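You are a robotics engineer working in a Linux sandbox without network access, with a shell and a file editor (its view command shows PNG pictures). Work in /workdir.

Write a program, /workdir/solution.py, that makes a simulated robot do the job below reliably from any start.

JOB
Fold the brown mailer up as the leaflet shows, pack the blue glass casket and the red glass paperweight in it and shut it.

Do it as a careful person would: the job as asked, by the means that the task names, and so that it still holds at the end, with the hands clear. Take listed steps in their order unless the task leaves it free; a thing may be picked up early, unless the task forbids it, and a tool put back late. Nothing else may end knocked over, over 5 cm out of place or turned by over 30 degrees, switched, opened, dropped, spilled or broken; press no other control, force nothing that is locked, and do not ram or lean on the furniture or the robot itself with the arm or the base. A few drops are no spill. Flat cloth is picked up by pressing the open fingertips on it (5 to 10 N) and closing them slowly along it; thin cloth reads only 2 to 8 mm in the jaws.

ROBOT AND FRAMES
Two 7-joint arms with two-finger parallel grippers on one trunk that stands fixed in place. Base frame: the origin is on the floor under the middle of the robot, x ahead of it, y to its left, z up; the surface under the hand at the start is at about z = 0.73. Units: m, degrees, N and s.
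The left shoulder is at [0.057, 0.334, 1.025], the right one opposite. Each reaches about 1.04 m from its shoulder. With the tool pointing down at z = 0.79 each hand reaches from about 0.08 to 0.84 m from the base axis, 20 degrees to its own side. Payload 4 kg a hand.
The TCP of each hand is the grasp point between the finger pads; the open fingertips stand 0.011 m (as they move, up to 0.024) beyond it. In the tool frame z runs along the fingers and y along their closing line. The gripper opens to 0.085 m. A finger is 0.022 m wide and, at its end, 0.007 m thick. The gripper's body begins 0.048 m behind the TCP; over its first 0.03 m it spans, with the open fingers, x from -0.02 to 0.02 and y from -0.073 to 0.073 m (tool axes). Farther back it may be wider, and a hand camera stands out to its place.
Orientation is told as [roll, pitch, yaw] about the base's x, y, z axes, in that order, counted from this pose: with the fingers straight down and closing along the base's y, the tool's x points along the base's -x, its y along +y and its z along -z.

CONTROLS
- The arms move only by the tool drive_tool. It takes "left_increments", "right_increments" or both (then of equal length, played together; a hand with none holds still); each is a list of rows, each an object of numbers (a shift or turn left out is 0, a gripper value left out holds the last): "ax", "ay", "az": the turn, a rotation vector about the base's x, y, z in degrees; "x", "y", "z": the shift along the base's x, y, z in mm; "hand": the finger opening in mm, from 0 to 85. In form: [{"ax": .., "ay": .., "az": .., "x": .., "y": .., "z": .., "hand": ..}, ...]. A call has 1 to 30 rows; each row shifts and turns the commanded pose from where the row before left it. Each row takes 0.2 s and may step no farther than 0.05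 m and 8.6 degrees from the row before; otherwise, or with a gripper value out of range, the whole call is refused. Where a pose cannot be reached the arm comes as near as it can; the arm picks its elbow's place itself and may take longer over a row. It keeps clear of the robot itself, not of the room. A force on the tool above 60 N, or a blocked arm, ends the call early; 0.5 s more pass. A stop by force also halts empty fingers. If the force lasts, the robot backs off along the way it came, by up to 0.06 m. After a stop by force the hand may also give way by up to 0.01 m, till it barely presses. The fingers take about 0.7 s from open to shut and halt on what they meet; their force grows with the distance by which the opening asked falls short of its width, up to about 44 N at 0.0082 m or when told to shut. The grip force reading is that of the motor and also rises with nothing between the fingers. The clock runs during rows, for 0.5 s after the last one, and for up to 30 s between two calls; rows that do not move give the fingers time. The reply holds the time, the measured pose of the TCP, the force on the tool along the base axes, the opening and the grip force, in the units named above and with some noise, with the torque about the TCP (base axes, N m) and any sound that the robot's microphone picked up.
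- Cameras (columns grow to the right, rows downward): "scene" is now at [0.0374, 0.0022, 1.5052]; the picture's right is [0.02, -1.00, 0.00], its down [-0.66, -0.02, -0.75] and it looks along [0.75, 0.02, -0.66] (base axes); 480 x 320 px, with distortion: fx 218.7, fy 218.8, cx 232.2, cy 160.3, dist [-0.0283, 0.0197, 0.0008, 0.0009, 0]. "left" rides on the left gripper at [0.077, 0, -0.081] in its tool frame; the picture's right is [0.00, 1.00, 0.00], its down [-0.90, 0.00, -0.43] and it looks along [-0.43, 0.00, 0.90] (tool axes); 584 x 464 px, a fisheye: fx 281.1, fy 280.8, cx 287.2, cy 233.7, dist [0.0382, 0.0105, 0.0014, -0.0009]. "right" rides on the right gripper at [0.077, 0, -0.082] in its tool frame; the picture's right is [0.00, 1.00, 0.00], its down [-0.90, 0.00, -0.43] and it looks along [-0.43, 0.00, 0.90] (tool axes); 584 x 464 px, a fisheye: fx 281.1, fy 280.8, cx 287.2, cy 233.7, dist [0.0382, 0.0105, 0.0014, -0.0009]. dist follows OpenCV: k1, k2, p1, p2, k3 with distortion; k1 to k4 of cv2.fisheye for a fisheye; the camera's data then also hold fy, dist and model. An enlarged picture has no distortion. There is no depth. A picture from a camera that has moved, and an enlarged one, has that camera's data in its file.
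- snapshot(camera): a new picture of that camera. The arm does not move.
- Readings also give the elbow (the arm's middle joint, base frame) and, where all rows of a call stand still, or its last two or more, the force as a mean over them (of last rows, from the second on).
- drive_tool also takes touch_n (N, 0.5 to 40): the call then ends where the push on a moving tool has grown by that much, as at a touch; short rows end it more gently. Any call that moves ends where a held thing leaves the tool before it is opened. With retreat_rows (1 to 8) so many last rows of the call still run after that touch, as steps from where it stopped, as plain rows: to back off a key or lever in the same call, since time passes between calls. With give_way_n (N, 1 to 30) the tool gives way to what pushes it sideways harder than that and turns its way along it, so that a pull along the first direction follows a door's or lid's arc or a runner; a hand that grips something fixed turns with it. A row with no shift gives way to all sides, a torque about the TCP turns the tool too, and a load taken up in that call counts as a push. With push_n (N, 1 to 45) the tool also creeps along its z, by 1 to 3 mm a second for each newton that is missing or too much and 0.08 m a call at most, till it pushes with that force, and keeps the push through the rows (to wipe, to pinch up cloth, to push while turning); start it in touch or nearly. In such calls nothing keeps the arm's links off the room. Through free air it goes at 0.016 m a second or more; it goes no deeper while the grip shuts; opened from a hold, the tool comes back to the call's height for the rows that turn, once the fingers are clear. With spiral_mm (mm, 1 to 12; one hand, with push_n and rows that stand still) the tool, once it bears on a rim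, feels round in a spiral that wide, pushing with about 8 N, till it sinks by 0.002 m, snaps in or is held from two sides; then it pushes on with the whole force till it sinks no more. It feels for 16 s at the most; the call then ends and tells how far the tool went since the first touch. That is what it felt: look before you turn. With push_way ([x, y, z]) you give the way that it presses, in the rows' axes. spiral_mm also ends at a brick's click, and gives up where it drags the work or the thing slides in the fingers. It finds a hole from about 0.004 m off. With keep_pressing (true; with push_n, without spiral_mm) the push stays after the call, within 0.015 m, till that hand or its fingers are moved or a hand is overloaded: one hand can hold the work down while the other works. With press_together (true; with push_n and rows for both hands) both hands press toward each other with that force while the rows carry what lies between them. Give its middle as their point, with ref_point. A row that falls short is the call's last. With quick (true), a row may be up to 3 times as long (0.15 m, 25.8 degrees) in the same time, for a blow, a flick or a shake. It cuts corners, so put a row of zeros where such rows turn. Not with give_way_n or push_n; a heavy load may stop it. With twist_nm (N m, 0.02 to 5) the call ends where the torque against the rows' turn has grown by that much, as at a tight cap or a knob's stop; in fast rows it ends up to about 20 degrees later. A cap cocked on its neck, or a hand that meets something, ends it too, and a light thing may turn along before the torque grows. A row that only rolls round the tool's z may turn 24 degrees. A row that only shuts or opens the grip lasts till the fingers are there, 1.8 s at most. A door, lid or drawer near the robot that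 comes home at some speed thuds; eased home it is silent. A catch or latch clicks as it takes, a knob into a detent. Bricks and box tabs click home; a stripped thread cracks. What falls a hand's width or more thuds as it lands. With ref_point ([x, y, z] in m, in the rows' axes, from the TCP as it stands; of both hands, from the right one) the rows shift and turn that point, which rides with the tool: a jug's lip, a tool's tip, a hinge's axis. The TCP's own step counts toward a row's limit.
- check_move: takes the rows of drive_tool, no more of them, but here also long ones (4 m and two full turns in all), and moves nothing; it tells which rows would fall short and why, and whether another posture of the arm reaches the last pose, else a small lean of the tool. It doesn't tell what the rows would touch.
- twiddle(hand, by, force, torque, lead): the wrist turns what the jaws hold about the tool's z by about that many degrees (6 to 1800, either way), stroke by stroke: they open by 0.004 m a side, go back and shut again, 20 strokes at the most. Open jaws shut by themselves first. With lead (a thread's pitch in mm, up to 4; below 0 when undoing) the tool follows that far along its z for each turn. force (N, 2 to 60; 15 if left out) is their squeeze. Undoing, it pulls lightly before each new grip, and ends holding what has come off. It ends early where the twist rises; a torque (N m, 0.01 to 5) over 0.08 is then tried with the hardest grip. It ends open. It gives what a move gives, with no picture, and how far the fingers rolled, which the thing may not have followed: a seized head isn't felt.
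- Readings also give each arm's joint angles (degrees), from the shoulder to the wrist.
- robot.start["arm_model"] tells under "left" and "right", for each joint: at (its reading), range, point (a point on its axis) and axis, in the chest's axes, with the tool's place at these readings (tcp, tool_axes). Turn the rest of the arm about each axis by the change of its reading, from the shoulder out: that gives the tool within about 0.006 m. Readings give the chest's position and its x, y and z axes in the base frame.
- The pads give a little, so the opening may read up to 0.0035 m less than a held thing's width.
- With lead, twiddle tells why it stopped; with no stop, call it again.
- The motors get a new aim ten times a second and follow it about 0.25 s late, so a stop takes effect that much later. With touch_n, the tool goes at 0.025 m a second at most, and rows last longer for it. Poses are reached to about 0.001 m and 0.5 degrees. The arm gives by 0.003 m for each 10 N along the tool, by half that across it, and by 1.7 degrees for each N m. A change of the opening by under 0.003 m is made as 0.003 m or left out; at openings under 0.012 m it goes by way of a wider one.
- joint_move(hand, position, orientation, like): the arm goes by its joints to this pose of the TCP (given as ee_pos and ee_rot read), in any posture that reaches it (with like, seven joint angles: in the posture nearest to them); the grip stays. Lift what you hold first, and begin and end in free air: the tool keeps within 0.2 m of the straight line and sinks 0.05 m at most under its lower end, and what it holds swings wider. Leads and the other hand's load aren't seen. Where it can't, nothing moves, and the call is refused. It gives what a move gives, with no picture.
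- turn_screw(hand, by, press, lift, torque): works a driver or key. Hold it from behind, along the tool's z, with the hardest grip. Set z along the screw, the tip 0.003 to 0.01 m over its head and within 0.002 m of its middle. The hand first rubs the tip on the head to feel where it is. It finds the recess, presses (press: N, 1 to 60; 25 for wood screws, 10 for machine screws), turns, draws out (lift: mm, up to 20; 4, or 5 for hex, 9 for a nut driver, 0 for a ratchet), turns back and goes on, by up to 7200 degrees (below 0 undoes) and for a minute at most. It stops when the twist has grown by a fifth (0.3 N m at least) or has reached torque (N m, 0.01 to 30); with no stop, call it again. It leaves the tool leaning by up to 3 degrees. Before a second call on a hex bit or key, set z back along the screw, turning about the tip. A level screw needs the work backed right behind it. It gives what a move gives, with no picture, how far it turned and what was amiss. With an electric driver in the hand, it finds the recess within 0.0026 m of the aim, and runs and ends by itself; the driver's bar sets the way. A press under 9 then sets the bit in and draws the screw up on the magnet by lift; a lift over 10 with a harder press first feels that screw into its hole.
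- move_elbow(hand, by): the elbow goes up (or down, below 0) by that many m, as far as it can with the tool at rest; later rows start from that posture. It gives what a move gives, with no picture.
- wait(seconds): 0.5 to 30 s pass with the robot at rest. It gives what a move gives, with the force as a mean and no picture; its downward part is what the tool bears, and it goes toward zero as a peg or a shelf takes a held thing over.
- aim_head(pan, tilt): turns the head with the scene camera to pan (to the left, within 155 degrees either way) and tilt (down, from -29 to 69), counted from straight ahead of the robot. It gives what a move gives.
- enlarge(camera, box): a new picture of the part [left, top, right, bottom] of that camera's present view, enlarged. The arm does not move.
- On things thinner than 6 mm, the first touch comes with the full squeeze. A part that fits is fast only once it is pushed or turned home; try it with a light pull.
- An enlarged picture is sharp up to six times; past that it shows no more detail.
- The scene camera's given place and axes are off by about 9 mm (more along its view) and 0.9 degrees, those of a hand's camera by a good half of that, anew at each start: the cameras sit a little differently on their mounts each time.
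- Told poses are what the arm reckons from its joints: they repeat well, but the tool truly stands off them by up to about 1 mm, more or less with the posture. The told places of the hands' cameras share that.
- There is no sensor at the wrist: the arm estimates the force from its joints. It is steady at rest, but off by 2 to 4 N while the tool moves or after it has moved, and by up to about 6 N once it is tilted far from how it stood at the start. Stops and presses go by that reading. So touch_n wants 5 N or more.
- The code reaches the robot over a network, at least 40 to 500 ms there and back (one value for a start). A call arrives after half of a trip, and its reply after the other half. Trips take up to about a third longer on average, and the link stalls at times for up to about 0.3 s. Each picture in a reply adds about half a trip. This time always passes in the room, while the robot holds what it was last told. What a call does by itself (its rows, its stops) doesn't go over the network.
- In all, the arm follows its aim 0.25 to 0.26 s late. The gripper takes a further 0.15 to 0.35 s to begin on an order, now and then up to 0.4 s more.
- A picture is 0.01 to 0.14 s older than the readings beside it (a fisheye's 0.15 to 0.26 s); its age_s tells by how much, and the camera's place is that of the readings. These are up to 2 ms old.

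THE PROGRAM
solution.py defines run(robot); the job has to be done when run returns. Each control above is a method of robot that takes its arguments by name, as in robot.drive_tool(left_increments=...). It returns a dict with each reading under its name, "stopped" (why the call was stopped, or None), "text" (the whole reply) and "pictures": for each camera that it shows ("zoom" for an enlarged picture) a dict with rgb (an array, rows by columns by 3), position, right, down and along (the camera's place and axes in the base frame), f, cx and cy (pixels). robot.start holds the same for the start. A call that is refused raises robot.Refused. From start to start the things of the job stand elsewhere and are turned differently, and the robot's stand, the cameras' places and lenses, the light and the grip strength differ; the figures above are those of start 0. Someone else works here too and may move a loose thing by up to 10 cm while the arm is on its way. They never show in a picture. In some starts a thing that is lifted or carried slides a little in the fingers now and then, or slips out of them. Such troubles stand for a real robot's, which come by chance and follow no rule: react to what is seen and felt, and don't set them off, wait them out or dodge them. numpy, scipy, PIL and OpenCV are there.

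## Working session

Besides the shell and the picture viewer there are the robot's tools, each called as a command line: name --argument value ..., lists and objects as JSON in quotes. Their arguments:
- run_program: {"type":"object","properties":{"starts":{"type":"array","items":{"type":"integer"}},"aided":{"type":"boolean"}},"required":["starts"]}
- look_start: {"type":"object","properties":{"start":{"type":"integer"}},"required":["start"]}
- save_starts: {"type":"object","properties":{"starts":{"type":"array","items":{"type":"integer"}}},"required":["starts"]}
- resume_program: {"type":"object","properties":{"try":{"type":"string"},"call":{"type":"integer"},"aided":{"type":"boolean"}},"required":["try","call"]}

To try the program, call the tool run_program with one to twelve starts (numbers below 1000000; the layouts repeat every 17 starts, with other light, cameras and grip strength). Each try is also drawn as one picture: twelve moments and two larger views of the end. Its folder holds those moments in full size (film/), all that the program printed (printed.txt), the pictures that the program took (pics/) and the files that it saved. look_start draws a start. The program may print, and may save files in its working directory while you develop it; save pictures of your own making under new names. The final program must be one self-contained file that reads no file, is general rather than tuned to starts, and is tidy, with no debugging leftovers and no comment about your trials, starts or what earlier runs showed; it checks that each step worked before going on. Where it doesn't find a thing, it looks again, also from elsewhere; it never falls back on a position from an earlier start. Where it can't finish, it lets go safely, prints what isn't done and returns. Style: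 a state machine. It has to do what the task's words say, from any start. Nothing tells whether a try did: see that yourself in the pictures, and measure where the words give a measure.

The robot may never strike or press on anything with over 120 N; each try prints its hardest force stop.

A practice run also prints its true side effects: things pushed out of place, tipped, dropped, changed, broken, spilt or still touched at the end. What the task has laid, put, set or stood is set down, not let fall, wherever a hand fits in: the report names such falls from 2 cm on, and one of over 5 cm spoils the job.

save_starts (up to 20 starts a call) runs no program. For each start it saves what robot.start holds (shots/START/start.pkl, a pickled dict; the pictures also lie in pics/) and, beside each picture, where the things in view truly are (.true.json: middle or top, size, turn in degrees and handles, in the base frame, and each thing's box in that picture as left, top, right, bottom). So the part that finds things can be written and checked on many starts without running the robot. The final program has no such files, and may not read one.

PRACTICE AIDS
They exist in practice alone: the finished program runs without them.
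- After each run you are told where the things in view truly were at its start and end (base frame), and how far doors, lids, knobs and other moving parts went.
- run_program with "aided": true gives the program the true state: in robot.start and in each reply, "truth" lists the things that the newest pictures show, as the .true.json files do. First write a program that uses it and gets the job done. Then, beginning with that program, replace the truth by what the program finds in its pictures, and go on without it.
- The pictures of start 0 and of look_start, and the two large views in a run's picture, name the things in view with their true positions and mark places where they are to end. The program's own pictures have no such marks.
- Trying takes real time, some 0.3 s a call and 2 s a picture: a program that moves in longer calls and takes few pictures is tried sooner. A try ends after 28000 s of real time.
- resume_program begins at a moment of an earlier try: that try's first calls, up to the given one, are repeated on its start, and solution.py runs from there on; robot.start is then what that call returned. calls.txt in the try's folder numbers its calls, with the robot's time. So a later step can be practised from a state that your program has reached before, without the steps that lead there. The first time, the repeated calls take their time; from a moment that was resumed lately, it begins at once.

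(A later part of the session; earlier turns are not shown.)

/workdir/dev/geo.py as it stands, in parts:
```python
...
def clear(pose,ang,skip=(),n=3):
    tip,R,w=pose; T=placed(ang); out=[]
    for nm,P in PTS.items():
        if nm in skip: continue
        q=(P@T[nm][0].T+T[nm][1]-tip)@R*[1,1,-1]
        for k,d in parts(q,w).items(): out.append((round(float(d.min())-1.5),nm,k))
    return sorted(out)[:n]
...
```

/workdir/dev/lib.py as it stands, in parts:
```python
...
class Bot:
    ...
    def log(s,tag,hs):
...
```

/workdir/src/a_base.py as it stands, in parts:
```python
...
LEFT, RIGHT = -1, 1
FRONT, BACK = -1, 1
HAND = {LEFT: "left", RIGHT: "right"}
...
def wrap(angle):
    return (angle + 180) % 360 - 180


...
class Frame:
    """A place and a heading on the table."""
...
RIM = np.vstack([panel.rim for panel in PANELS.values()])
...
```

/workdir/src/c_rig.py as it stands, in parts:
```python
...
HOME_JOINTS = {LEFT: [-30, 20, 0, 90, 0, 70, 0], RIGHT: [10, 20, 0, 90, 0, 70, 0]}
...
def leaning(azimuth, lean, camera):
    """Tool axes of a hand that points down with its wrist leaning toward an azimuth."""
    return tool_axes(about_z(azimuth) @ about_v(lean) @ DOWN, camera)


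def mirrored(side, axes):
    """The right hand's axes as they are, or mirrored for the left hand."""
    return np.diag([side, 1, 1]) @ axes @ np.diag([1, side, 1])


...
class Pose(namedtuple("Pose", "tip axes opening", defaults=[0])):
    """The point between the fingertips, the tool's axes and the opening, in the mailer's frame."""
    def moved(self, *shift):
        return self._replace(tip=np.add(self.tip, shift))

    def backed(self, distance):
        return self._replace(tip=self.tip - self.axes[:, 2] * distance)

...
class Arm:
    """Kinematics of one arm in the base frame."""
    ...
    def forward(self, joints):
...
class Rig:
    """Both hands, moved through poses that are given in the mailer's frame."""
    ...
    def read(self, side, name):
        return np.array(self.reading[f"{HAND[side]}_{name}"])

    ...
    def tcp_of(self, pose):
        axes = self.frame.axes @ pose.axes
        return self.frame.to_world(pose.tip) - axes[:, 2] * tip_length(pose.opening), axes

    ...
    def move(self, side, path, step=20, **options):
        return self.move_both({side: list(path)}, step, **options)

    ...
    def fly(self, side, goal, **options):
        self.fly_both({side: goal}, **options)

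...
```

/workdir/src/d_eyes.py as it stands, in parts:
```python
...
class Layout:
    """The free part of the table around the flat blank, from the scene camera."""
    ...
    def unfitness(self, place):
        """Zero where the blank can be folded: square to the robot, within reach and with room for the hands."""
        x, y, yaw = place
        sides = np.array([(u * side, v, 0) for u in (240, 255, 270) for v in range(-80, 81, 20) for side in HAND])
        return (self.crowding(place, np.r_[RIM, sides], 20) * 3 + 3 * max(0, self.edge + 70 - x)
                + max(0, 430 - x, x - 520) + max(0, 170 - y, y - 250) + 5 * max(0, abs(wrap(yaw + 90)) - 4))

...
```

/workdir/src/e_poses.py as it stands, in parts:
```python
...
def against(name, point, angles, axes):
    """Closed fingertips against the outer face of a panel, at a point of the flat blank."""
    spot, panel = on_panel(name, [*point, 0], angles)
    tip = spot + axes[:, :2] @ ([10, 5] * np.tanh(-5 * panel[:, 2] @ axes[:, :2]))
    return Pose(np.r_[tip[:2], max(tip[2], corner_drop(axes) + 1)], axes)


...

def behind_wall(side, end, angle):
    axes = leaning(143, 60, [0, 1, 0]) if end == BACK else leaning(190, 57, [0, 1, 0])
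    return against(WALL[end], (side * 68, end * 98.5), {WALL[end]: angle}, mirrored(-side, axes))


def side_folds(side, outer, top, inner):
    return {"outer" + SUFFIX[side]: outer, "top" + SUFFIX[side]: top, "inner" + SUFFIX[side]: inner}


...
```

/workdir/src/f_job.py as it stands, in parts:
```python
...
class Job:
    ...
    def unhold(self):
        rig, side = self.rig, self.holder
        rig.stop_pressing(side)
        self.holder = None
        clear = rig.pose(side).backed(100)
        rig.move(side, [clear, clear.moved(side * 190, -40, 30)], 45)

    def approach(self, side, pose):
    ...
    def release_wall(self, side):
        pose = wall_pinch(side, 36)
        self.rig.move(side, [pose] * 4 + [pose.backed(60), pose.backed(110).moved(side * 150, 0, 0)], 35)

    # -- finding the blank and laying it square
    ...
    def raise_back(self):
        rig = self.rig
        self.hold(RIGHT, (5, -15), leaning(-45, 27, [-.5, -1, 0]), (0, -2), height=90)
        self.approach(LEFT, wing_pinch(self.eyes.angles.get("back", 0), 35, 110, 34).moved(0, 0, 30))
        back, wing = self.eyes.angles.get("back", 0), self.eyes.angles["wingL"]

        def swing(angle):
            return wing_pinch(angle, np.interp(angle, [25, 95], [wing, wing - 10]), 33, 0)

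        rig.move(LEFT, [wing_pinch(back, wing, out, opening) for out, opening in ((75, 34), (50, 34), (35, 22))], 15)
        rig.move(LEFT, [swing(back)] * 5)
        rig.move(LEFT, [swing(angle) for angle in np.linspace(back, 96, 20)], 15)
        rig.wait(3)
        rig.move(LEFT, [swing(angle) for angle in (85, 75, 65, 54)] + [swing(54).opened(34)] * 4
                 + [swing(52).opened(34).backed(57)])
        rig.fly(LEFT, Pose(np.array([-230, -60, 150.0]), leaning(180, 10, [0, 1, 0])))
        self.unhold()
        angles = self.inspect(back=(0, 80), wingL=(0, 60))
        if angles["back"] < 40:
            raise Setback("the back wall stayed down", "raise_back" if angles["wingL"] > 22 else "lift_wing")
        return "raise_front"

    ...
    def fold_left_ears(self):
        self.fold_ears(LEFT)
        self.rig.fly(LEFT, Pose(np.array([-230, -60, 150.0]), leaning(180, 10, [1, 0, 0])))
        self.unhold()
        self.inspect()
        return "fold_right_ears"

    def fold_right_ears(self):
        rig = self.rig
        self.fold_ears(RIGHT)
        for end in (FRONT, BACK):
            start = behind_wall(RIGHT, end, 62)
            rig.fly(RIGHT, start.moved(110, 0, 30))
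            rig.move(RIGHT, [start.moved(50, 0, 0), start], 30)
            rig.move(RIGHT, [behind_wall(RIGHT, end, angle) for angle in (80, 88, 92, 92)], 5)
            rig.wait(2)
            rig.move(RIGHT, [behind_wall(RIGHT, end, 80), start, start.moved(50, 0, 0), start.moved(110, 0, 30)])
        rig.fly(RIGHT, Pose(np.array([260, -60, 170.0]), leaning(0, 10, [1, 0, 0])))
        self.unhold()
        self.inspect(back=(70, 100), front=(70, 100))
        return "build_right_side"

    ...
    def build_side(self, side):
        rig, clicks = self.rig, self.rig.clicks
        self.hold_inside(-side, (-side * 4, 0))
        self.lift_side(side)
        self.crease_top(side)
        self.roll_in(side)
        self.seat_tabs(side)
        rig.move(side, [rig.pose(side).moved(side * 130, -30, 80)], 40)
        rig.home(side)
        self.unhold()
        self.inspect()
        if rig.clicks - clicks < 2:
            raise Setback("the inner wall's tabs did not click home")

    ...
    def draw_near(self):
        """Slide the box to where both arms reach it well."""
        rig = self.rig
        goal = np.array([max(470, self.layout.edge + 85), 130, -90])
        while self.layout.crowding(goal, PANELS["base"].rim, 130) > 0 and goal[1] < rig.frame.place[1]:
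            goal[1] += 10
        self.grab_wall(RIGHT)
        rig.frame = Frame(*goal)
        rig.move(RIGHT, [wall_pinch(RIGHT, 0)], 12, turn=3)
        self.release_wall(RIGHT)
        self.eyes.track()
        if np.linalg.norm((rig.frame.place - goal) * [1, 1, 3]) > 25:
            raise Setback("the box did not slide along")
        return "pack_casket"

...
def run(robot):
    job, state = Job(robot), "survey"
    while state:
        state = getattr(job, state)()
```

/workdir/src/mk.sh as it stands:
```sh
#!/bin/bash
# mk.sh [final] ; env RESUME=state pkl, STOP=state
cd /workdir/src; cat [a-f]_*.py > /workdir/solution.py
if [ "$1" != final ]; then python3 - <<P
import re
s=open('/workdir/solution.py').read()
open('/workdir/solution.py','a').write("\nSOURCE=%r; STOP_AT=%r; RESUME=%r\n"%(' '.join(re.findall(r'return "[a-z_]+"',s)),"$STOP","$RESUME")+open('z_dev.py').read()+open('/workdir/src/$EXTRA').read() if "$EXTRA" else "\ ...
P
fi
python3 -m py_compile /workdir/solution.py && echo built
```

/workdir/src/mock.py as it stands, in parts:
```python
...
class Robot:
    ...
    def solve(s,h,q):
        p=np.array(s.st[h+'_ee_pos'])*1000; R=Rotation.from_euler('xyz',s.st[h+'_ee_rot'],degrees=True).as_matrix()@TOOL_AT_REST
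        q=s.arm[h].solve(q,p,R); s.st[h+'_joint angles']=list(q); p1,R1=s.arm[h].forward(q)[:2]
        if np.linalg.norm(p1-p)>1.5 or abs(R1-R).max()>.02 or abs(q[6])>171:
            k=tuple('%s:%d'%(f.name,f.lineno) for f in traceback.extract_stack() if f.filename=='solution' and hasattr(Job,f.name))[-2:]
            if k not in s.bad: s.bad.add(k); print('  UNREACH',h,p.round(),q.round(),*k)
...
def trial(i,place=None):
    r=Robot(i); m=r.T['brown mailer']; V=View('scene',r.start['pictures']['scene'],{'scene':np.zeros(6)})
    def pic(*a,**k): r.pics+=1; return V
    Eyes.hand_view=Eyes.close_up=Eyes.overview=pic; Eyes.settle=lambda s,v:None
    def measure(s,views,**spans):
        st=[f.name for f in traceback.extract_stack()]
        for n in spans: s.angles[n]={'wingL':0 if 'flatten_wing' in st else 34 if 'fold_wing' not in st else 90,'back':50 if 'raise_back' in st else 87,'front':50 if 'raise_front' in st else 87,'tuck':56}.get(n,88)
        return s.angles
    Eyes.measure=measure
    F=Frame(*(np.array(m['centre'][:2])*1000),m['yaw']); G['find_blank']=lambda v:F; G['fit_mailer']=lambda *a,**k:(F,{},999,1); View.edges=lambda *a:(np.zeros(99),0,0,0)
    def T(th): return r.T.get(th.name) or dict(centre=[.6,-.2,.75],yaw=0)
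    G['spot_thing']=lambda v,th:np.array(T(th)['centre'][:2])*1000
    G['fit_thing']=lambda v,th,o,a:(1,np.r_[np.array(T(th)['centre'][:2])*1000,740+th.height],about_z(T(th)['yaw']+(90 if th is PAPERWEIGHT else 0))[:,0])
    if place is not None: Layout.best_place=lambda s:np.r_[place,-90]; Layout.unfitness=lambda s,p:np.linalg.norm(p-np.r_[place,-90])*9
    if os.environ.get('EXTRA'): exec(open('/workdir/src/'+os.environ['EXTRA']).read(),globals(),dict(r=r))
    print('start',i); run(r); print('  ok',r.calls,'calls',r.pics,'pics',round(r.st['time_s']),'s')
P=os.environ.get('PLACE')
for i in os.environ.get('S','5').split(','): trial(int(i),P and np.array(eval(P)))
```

```bash
cd /workdir/src; python3 - <<'E'
s=open('f_job.py').read()
s=s.replace("""        clear = rig.pose(side).backed(100)
        rig.move(side, [clear, clear.moved(side * 190, -40, 30)], 45)
""","""        rig.move(side, [rig.pose(side).backed(100)], 45)
        self.step_aside(side)

    def step_aside(self, side):
        pose = Pose(np.array([side * 240, -50, 160.0]), mirrored(side, leaning(0, 10, [1, 0, 0])), self.rig.asked[side])
        self.rig.fly(side, pose)
""")
s=s.replace("""[pose.backed(60), pose.backed(110).moved(side * 150, 0, 0)], 35)
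""","""[pose.backed(60), pose.backed(90).moved(side * 50, 0, 0)], 35)
        self.step_aside(side)
""")
s=s.replace("rig.fly(LEFT, Pose(np.array([-230, -60, 150.0]), leaning(180, 10, [0, 1, 0])))","self.step_aside(LEFT)")
s=s.replace("self.rig.fly(LEFT, Pose(np.array([-230, -60, 150.0]), leaning(180, 10, [1, 0, 0])))","self.step_aside(LEFT)")
s=s.replace("rig.fly(RIGHT, Pose(np.array([260, -60, 170.0]), leaning(0, 10, [1, 0, 0])))","self.step_aside(RIGHT)")
s=s.replace('PANELS["base"].rim, 130)','PANELS["base"].rim, 110)')
open('f_job.py','w').write(s)
s=open('mock.py').read()
s=s.replace("if place is not None: Layout.best_place=lambda s:np.r_[place,-90]; Layout.unfitness=lambda s,p:np.linalg.norm(p-np.r_[place,-90])*9","if place is not None: F=Frame(*place); Layout.best_place=lambda s:place; Layout.unfitness=lambda s,p:0; Layout.crowding=lambda s,p,*a:place[1]-75-p[1]; Layout.__init__=lambda s,*a:setattr(s,'edge',place[0]-70)")
s=s.replace("for i in os.environ.get('S','5').split(','): trial(int(i),P and np.array(eval(P)))","for i in os.environ.get('S','5').split(','):\n    for p in (eval(P) if P else [None]): p and print(p); trial(int(i),p and np.array(p,float))")
open('mock.py','w').write(s)
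E
PLACE="[(420,170,-90),(420,280,-90),(550,170,-90),(550,250,-90),(450,280,-80),(450,280,-100)]" python3 mock.py | grep -v '^start' | sed 's/\. / /g; s/\.\]/]/g; s/  */ /g'
```

```text
(420, 170, -90)
 UNREACH left [461 299 864] [-60 71 -22 116 -63 67 172] raise_back:1067
 UNREACH left [451 299 862] [-60 73 -21 116 -62 69 177] raise_back:1069
 UNREACH left [277 212 754] [ 29 33 1 143 -11 3 -18] raise_front:1081 pry:974
 UNREACH left [430 352 861] [-59 65 -9 115 -61 77 176] flatten_wing:1116 approach:955
 UNREACH left [425 339 866] [-62 69 -10 122 -66 76 183] flatten_wing:1118
 UNREACH left [450 296 865] [-57 70 -13 126 -76 72 189] flatten_wing:1119
 UNREACH right [326 -23 842] [ 2 46 -12 143 -117 53 109] fold_ears:1157 approach:955
 UNREACH right [326 -18 815] [ 7 52 -7 143 -119 58 113] fold_right_ears:1175 fold_ears:1158
 UNREACH right [337 -30 804] [ 7 54 -3 143 -119 62 115] fold_right_ears:1178
 UNREACH right [329 -10 796] [ 12 57 -5 143 -127 65 119] fold_right_ears:1179
 UNREACH right [329 15 784] [ 20 59 -2 143 -131 69 117] fold_right_ears:1182
 UNREACH left [415 256 815] [ -22 33 -7 143 -110 32 120] build_side:1248 roll_in:1219
 UNREACH left [414 243 802] [ -10 33 -2 143 -124 31 127] build_side:1248 roll_in:1223
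 UNREACH left [413 255 798] [ 34 29 21 143 -161 13 144] build_side:1248 roll_in:1226
 UNREACH left [413 255 795] [ 34 30 21 143 -161 14 144] build_side:1248 roll_in:1230
 UNREACH left [413 255 788] [ 34 31 22 143 -161 15 144] build_side:1248 roll_in:1231
 UNREACH left [413 255 788] [ 34 31 22 143 -161 15 144] build_side:1248 roll_in:1232
 UNREACH left [385 381 934] [ 20 -2 26 138 -170 -22 177] build_left_side:1262 build_side:1250
 ok 308 calls 109 pics 746 s
(420, 280, -90)
 UNREACH left [278 322 767] [ 3 30 2 143 -8 8 7] raise_front:1081 pry:974
 UNREACH left [282 322 754] [ 2 32 -0 143 -9 -0 7] raise_front:1081 pry:975
 UNREACH left [287 250 784] [ 20 26 2 143 -4 10 -15] set_front:1138
 UNREACH left [413 359 786] [ -12 31 3 143 -140 20 153] build_side:1248 roll_in:1223
 UNREACH left [413 365 798] [ -6 28 3 143 -161 15 169] build_side:1248 roll_in:1226
 UNREACH left [413 365 795] [ -6 29 4 143 -161 16 169] build_side:1248 roll_in:1230
 UNREACH left [413 365 788] [ -5 30 5 143 -161 18 170] build_side:1248 roll_in:1231
 UNREACH left [413 365 788] [ -5 30 5 143 -161 18 170] build_side:1248 roll_in:1232
 UNREACH left [401 363 854] [ -3 15 2 143 -160 0 165] build_side:1249 seat_tabs:1238
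 UNREACH left [415 361 828] [ 12 22 17 143 -161 7 162] build_side:1249 seat_tabs:1240
 UNREACH left [415 361 819] [ 13 24 18 143 -161 9 162] build_side:1249 seat_tabs:1241
 UNREACH left [400 426 894] [ -36 9 -21 137 -168 -12 184] build_left_side:1262 build_side:1250
 UNREACH left [561 415 878] [-39 83 -36 33 -18 115 28] fold_wing:1370 approach:955
 ok 308 calls 109 pics 746 s
(550, 170, -90)
 UNREACH left [669 397 822] [-24 102 -22 4 -35 115 108] set_back:1101 approach:955
 UNREACH left [669 387 810] [-25 102 -17 4 -41 115 109] set_back:1102
 UNREACH left [642 365 823] [-26 88 -17 15 -31 115 123] set_back:1106
 UNREACH left [648 358 841] [-24 85 -16 15 -29 115 21] fold_ears:1157 approach:955
 UNREACH right [649 -23 803] [ 9 108 -8 4 -53 115 -18] fold_right_ears:1178
 UNREACH right [649 -3 793] [ 9 112 -2 4 -62 115 -26] fold_right_ears:1179
 UNREACH right [645 87 775] [ 8 107 35 4 -94 102 -720] fold_right_ears:1180
 UNREACH right [636 88 779] [ 6 102 54 4 -110 99 -720] fold_right_ears:1182
 UNREACH right [644 -25 807] [ 1 99 49 4 -105 109 -720] fold_right_ears:1183 step_aside:951
 UNREACH right [501 -74 913] [ 32 31 11 91 -18 56 -455] pry:971 approach:955
 UNREACH left [646 341 884] [-23 91 -19 4 -39 115 15] fold_wing:1370 approach:955
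 UNREACH left [656 312 872] [-19 99 -22 4 -43 115 9] fold_left_wing:1388 fold_wing:1371
 ok 306 calls 109 pics 733 s
(550, 250, -90)
 UNREACH left [740 488 969] [-14 73 13 4 -13 115 -78] lift_wing:1052 inspect:962
 UNREACH left [738 436 838] [-24 105 -12 4 -46 115 -2] raise_back:1059 approach:955
 UNREACH left [738 429 825] [-26 107 -6 4 -53 115 -5] raise_back:1065
 UNREACH left [738 375 764] [-28 101 38 4 -92 105 10] raise_back:1066
 UNREACH left [738 375 764] [-28 101 38 4 -91 105 10] raise_back:1067
 UNREACH left [633 490 850] [-35 84 -18 13 -24 115 106] set_back:1101 approach:955
 UNREACH left [669 467 810] [-26 114 -17 4 -46 115 93] set_back:1102
 UNREACH left [638 372 803] [-26 90 -15 14 -32 115 125] set_back:1106
 UNREACH left [630 443 829] [-33 92 -18 6 -33 115 121] flatten_wing:1116 approach:955
 UNREACH left [624 385 862] [-31 103 -31 4 -47 115 105] flatten_wing:1119
 UNREACH left [626 452 857] [-30 81 -16 16 -22 115 26] fold_ears:1157 approach:955
 UNREACH left [648 433 814] [-25 103 -14 4 -34 115 13] fold_left_ears:1167 fold_ears:1158
 UNREACH right [649 57 803] [ 18 112 -16 4 -49 115 -30] fold_right_ears:1178
 UNREACH right [649 77 793] [ 19 117 -11 4 -57 115 -41] fold_right_ears:1179
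 UNREACH right [645 167 775] [ 9 108 46 4 -101 94 -720] fold_right_ears:1180
 UNREACH right [636 168 779] [ 7 102 63 4 -116 90 -720] fold_right_ears:1182
 UNREACH right [644 55 807] [ 4 99 58 4 -115 101 -720] fold_right_ears:1183 step_aside:951
 UNREACH right [501 6 913] [ 40 36 13 82 -19 59 -463] pry:971 approach:955
 UNREACH right [552 175 868] [ 52 83 1 4 14 112 134] pack_paperweight:1348 pack:1335
 UNREACH right [554 173 856] [ 51 81 7 4 8 107 133] pack_paperweight:1348 pack:1337
 UNREACH right [554 172 855] [ 51 81 9 4 6 107 133] pack_paperweight:1348 pack:1340
 UNREACH left [625 403 895] [-31 79 -23 23 -24 115 25] fold_wing:1370 approach:955
 UNREACH left [656 362 872] [-18 105 -30 4 -37 115 4] fold_left_wing:1388 fold_wing:1371
 UNREACH left [649 316 858] [-20 98 -24 4 -40 115 13] fold_left_wing:1388 fold_wing:1372
 ok 306 calls 109 pics 733 s
(450, 280, -80)
 UNREACH left [447 411 860] [-77 76 -26 108 -52 71 172] raise_back:1067
 UNREACH left [301 296 754] [ 8 33 1 143 -10 3 -8] raise_front:1081 pry:974
 UNREACH left [306 297 754] [ 8 33 1 143 -10 4 -8] raise_front:1081 pry:975
 UNREACH left [417 458 866] [-76 68 -12 113 -60 79 172] flatten_wing:1116 approach:955
 UNREACH left [426 447 866] [-75 68 -12 114 -62 77 174] flatten_wing:1118
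 UNREACH left [458 410 865] [-71 69 -15 119 -70 72 179] flatten_wing:1119
 UNREACH right [581 107 803] [ 23 109 -11 4 -52 115 -23] fold_right_ears:1178
 UNREACH right [577 126 793] [ 23 114 -5 4 -60 115 -33] fold_right_ears:1179
 UNREACH right [558 215 775] [ 18 107 42 4 -99 98 -720] fold_right_ears:1180
 UNREACH right [549 214 779] [ 17 102 58 4 -113 95 -720] fold_right_ears:1182
 UNREACH right [577 104 807] [ 12 99 53 4 -110 106 -720] fold_right_ears:1183 step_aside:951
 UNREACH right [444 31 913] [ 42 33 7 87 -15 56 -461] pry:971 approach:955
 UNREACH left [415 360 820] [ 8 23 14 143 -159 8 152] build_side:1248 roll_in:1232
 UNREACH left [392 451 914] [ -20 5 -2 136 -173 -17 181] build_left_side:1262 build_side:1250
 UNREACH left [561 415 878] [-39 83 -36 33 -18 115 28] fold_wing:1370 approach:955
 ok 306 calls 109 pics 735 s
(450, 280, -100)
 UNREACH left [667 431 838] [-28 92 -11 4 -37 115 24] raise_back:1059 approach:955
 UNREACH left [666 424 825] [-28 91 -11 4 -37 115 27] raise_back:1065
 UNREACH left [574 502 850] [-38 79 -20 26 -16 115 118] set_back:1101 approach:955
 UNREACH left [605 473 810] [-28 107 -21 4 -29 115 118] set_back:1102
 UNREACH left [566 420 813] [-32 85 -25 26 -14 115 136] set_back:1106
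 UNREACH left [562 456 829] [-38 85 -29 26 -14 115 133] flatten_wing:1116 approach:955
 UNREACH left [546 401 862] [-40 98 -55 25 -14 115 114] flatten_wing:1119
 UNREACH left [542 438 863] [-49 94 -48 37 -20 115 117] flatten_wing:1122
 UNREACH left [541 460 865] [-50 93 -48 34 -17 115 110] flatten_wing:1123 step_aside:951
 UNREACH left [579 448 841] [-28 91 -11 4 -27 115 31] fold_ears:1157 approach:955
 UNREACH left [578 443 814] [-28 92 -15 4 -22 115 33] fold_left_ears:1167 fold_ears:1158
 UNREACH left [561 415 878] [-39 83 -36 33 -18 115 28] fold_wing:1370 approach:955
 ok 308 calls 109 pics 746 s
```

```bash
cd /workdir/src
python3 - <<'E'
s=open('e_poses.py').read()
i=s.index('def behind_wall'); j=s.index('def side_folds')
s=s[:i]+'''def behind_wall(end, angle):
    """The right hand behind the front wall, or behind the root of the wing that the back wall carries."""
    if end == BACK:
        return against("wingR", (97, 160), {"back": angle}, mirrored(LEFT, leaning(165, 55, [0, 1, 0])))
    return against("front", (68, -98.5), {"front": angle}, mirrored(LEFT, leaning(190, 57, [0, 1, 0])))


'''+s[j:]
open('e_poses.py','w').write(s)
s=open('f_job.py').read()
s=s.replace("behind_wall(RIGHT, end, 62)","behind_wall(end, 66)").replace("behind_wall(RIGHT, end, angle) for angle in (80, 88, 92, 92)","behind_wall(end, angle) for angle in (80, 88, 94, 94)").replace("behind_wall(RIGHT, end, 80)","behind_wall(end, 80)")
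s=s.replace("start.moved(110, 0, 30)","start.moved(90, 0, 30)")
s=s.replace("rig.move(side, [rig.pose(side).moved(side * 130, -30, 80)], 40)","rig.move(side, [rig.pose(side).moved(side * 90, 10, 70)], 40)")
open('f_job.py','w').write(s)
s=open('d_eyes.py').read()
s=s.replace("for u in (240, 255, 270) for v","for u in (245, 260) for v").replace("np.r_[RIM, sides], 20)","np.r_[RIM, sides], 12)").replace("self.edge + 70 - x","self.edge + 45 - x")
open('d_eyes.py','w').write(s)
E
cat > scan.py <<'E'
# feasibility of each state's contact poses over places
import os,sys,io,contextlib; os.environ['S']='5'; os.environ['PLACE']='[]'
exec(open('/workdir/src/mock.py').read())
REC=[]; _mb=Rig.move_both; _home=Rig.home
def st(): return [f.name for f in traceback.extract_stack() if f.filename=='solution' and hasattr(Job,f.name)]
def mb(self,paths,*a,**k):
    s=st(); ln=[f.lineno for f in traceback.extract_stack() if f.filename=='solution' and hasattr(Job,f.name)][-1]; fly=any(f.name=='fly_both' for f in traceback.extract_stack())
    if s[0] not in('survey','lay_square') and 'pick_up' not in s:
        for h,p in paths.items():
            for q in (p[-1:] if fly else p[::max(1,len(p)//3)]+p[-1:]): REC.append((s[0],s[-1]+':%d'%ln,h,q))
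    return _mb(self,paths,*a,**k)
Rig.move_both=mb
with contextlib.redirect_stdout(io.StringIO()): trial(5,np.array([475.,200,-90]))
A={h:Arm(Robot(5).start,h) for h in HAND}
def bad(place,states):
    rig=Rig.__new__(Rig); rig.frame=Frame(*place); out={}; Q={h:HOME_JOINTS[h] for h in HAND}
    for s,tag,h,p in REC:
        if s not in states: continue
        t,R=rig.tcp_of(p); q=A[h].solve(Q[h],t,R); e=np.linalg.norm(A[h].forward(q)[0]-t)
        if e>1.5 or abs(wrap(q[6]))>170: q=A[h].solve(HOME_JOINTS[h],t,R); e=np.linalg.norm(A[h].forward(q)[0]-t)
        q[6]=wrap(q[6]); Q[h]=q if e<1.5 else HOME_JOINTS[h]
        k='N' if q[3]>142 else 'F' if e>1.5 or q[3]<12 else 'R' if abs(q[6])>170 else None
        if k: out[tag+HAND[h][0]]=k
    return out
GR={'A':('lift_wing','raise_back','raise_front'),'B':('set_back','flatten_wing','set_front','fold_left_ears'),'C':('fold_right_ears','build_right_side'),'D':('build_left_side',),'E':('pack_casket','pack_paperweight'),'F':('fold_tuck','fold_right_wing','fold_left_wing','shut_lid')}
if __name__=='__main__':
  import collections
  for g in sys.argv[1]:
    C=collections.Counter(); ys=(170,215,260) if g<'E' else (80,130,180,230); print(g,'rows x; groups yaw -100,-90,-80,-70; y',ys)
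    for x in(430,455,480,505,530):
        o='%d '%x
        for yaw in(-100,-90,-80,-70):
            for y in ys:
                b=bad((x,y,yaw),GR[g]); o+=' %-5s'%((''.join(sorted(set(b.values())))+str(len(b))) if b else '.')
                if yaw in(-90,): C.update(k+v for k,v in b.items())
            o+='|'
        print(o)
    print(dict(C))
E
time (python3 scan.py ABE > /tmp/s1 & python3 scan.py CDF > /tmp/s2; wait); cat /tmp/s1 /tmp/s2
```

```text
A rows x; groups yaw -100,-90,-80,-70; y (170, 215, 260)
430  N1    N2    N2   | NR2   NR3   N2   | R1    NR4   NR3  | N1    N2    NR3  |
455  .     .     F1   | R1    .     N1   | R1    R2    NR2  | .     .     R1   |
480  .     F1    F2   | .     .     .    | R2    R1    R1   | .     R1    FR5  |
505  F2    F4    F4   | .     .     F1   | R2    R1    F2   | .     FR3   FR5  |
530  F5    F5    F5   | .     F1    F4   | R2    .     F3   | .     FR5   FR6  |
{'raise_back:1069lR': 3, 'pry:976lN': 4, 'pry:977lN': 2, 'approach:957lF': 3, 'raise_back:1067lF': 1, 'raise_back:1068lF': 1, 'raise_back:1069lF': 1}
B rows x; groups yaw -100,-90,-80,-70; y (170, 215, 260)
430  .     FR2   FNR9 | R2    .     .    | R1    R1    .    | NR5   R1    R2   |
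455  F1    F3    FR9  | .     .     F1   | R1    R2    .    | N4    R1    R2   |
480  F2    F5    FR9  | .     .     F2   | R2    R2    .    | NR2   R1    R2   |
505  F5    F6    FR10 | .     F1    F4   | R1    R2    .    | R1    R1    R2   |
530  F5    F8    FR11 | F1    F3    F5   | .     R2    .    | .     R1    R1   |
{'flatten_wing:1120lR': 1, 'flatten_wing:1121lR': 1, 'approach:957lF': 7, 'set_back:1104lF': 4, 'set_back:1108lF': 3, 'fold_ears:1160lF': 2, 'flatten_wing:1121lF': 1}
E rows x; groups yaw -100,-90,-80,-70; y (80, 130, 180, 230)
430  .     .     .     .    | .     .     .     .    | .     .     .     .    | R3    R5    R4    R4   |
455  .     .     .     F2   | .     .     .     .    | .     .     .     .    | R1    R5    R5    R4   |
480  .     .     .     F3   | .     .     .     F2   | .     .     .     .    | R1    R5    R5    R4   |
505  .     .     .     F4   | .     .     .     F3   | .     .     .     F2   | R1    R5    R5    FR6  |
530  .     .     F2    F4   | .     .     .     F4   | .     .     .     F3   | FR3   FR6   FR6   FR6  |
{'pack:1337rF': 3, 'pack:1342rF': 3, 'pack:1339rF': 2, 'pack:1341rF': 1}
C rows x; groups yaw -100,-90,-80,-70; y (170, 215, 260)
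430  N6    N4    N3   | N3    .     .    | .     .     .    | .     .     F4   |
455  N5    N4    .    | .     .     .    | .     .     .    | F4    F5    F7   |
480  N4    N1    .    | .     .     .    | .     .     .    | F6    F7    F7   |
505  .     .     .    | .     .     .    | .     .     F3   | F7    F7    F7   |
530  .     .     .    | .     .     .    | F5    F6    F7   | F7    F7    F7   |
{'approach:957rN': 1, 'fold_right_ears:1180rN': 1, 'fold_right_ears:1184rN': 1}
D rows x; groups yaw -100,-90,-80,-70; y (170, 215, 260)
430  .     R3    R4   | N1    N2    N3   | N6    N7    N8   | N7    N7    N8   |
455  .     R3    R3   | .     .     .    | N2    N1    .    | N3    N3    N6   |
480  .     .     R3   | .     .     .    | .     .     .    | N3    N2    N2   |
505  .     .     R3   | .     .     .    | .     .     .    | N1    .     .    |
530  .     .     R3   | .     .     .    | .     .     .    | .     .     .    |
{'roll_in:1225lN': 2, 'roll_in:1234lN': 2, 'roll_in:1232lN': 1, 'roll_in:1233lN': 1}
F rows x; groups yaw -100,-90,-80,-70; y (80, 130, 180, 230)
430  N2    N2    FN4   FN4  | N2    N1    N3    N3   | N1    N1    N2    N3   | N2    NR3   NR5   FN4  |
455  N2    FN2   FN3   F4   | N1    N1    .     F1   | .     .     .     N2   | FN3   FN4   FN3   FN5  |
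480  FNR4  FN2   F4    F4   | .     .     .     F1   | .     .     .     .    | FN5   F3    F3    F3   |
505  FN2   FN4   F3    F4   | .     .     F1    F2   | .     .     .     FR2  | F3    F3    F3    F3   |
530  FN4   F3    F3    F3   | .     FR2   F1    F3   | F2    F2    F3    F3   | F3    F3    F3    F3   |
{'fold_tuck:1362rN': 1, 'fold_tuck:1364rN': 5, 'grab_wall:981lN': 2, 'release_wall:987lN': 2, 'approach:957lN': 1, 'approach:957lF': 7, 'fold_wing:1373lF': 2, 'release_wall:987lR': 1, 'fold_wing:1374lF': 1}
real	0m31.981s
user	0m52.942s
sys	0m0.195s
```

```bash
cd /workdir; wc src/*
```

```text
  161   772  5928 src/a_base.py
  149  1018  8188 src/b_view.py
  251  1300 11339 src/c_rig.py
  212  1312 10731 src/d_eyes.py
  138  1007  6706 src/e_poses.py
  513  2636 24142 src/f_job.py
   10    50   615 src/mk.sh
   59   304  4638 src/mock.py
   38   185  2340 src/scan.py
   92   792  6311 src/z_dev.py
 1623  9376 80938 total
```

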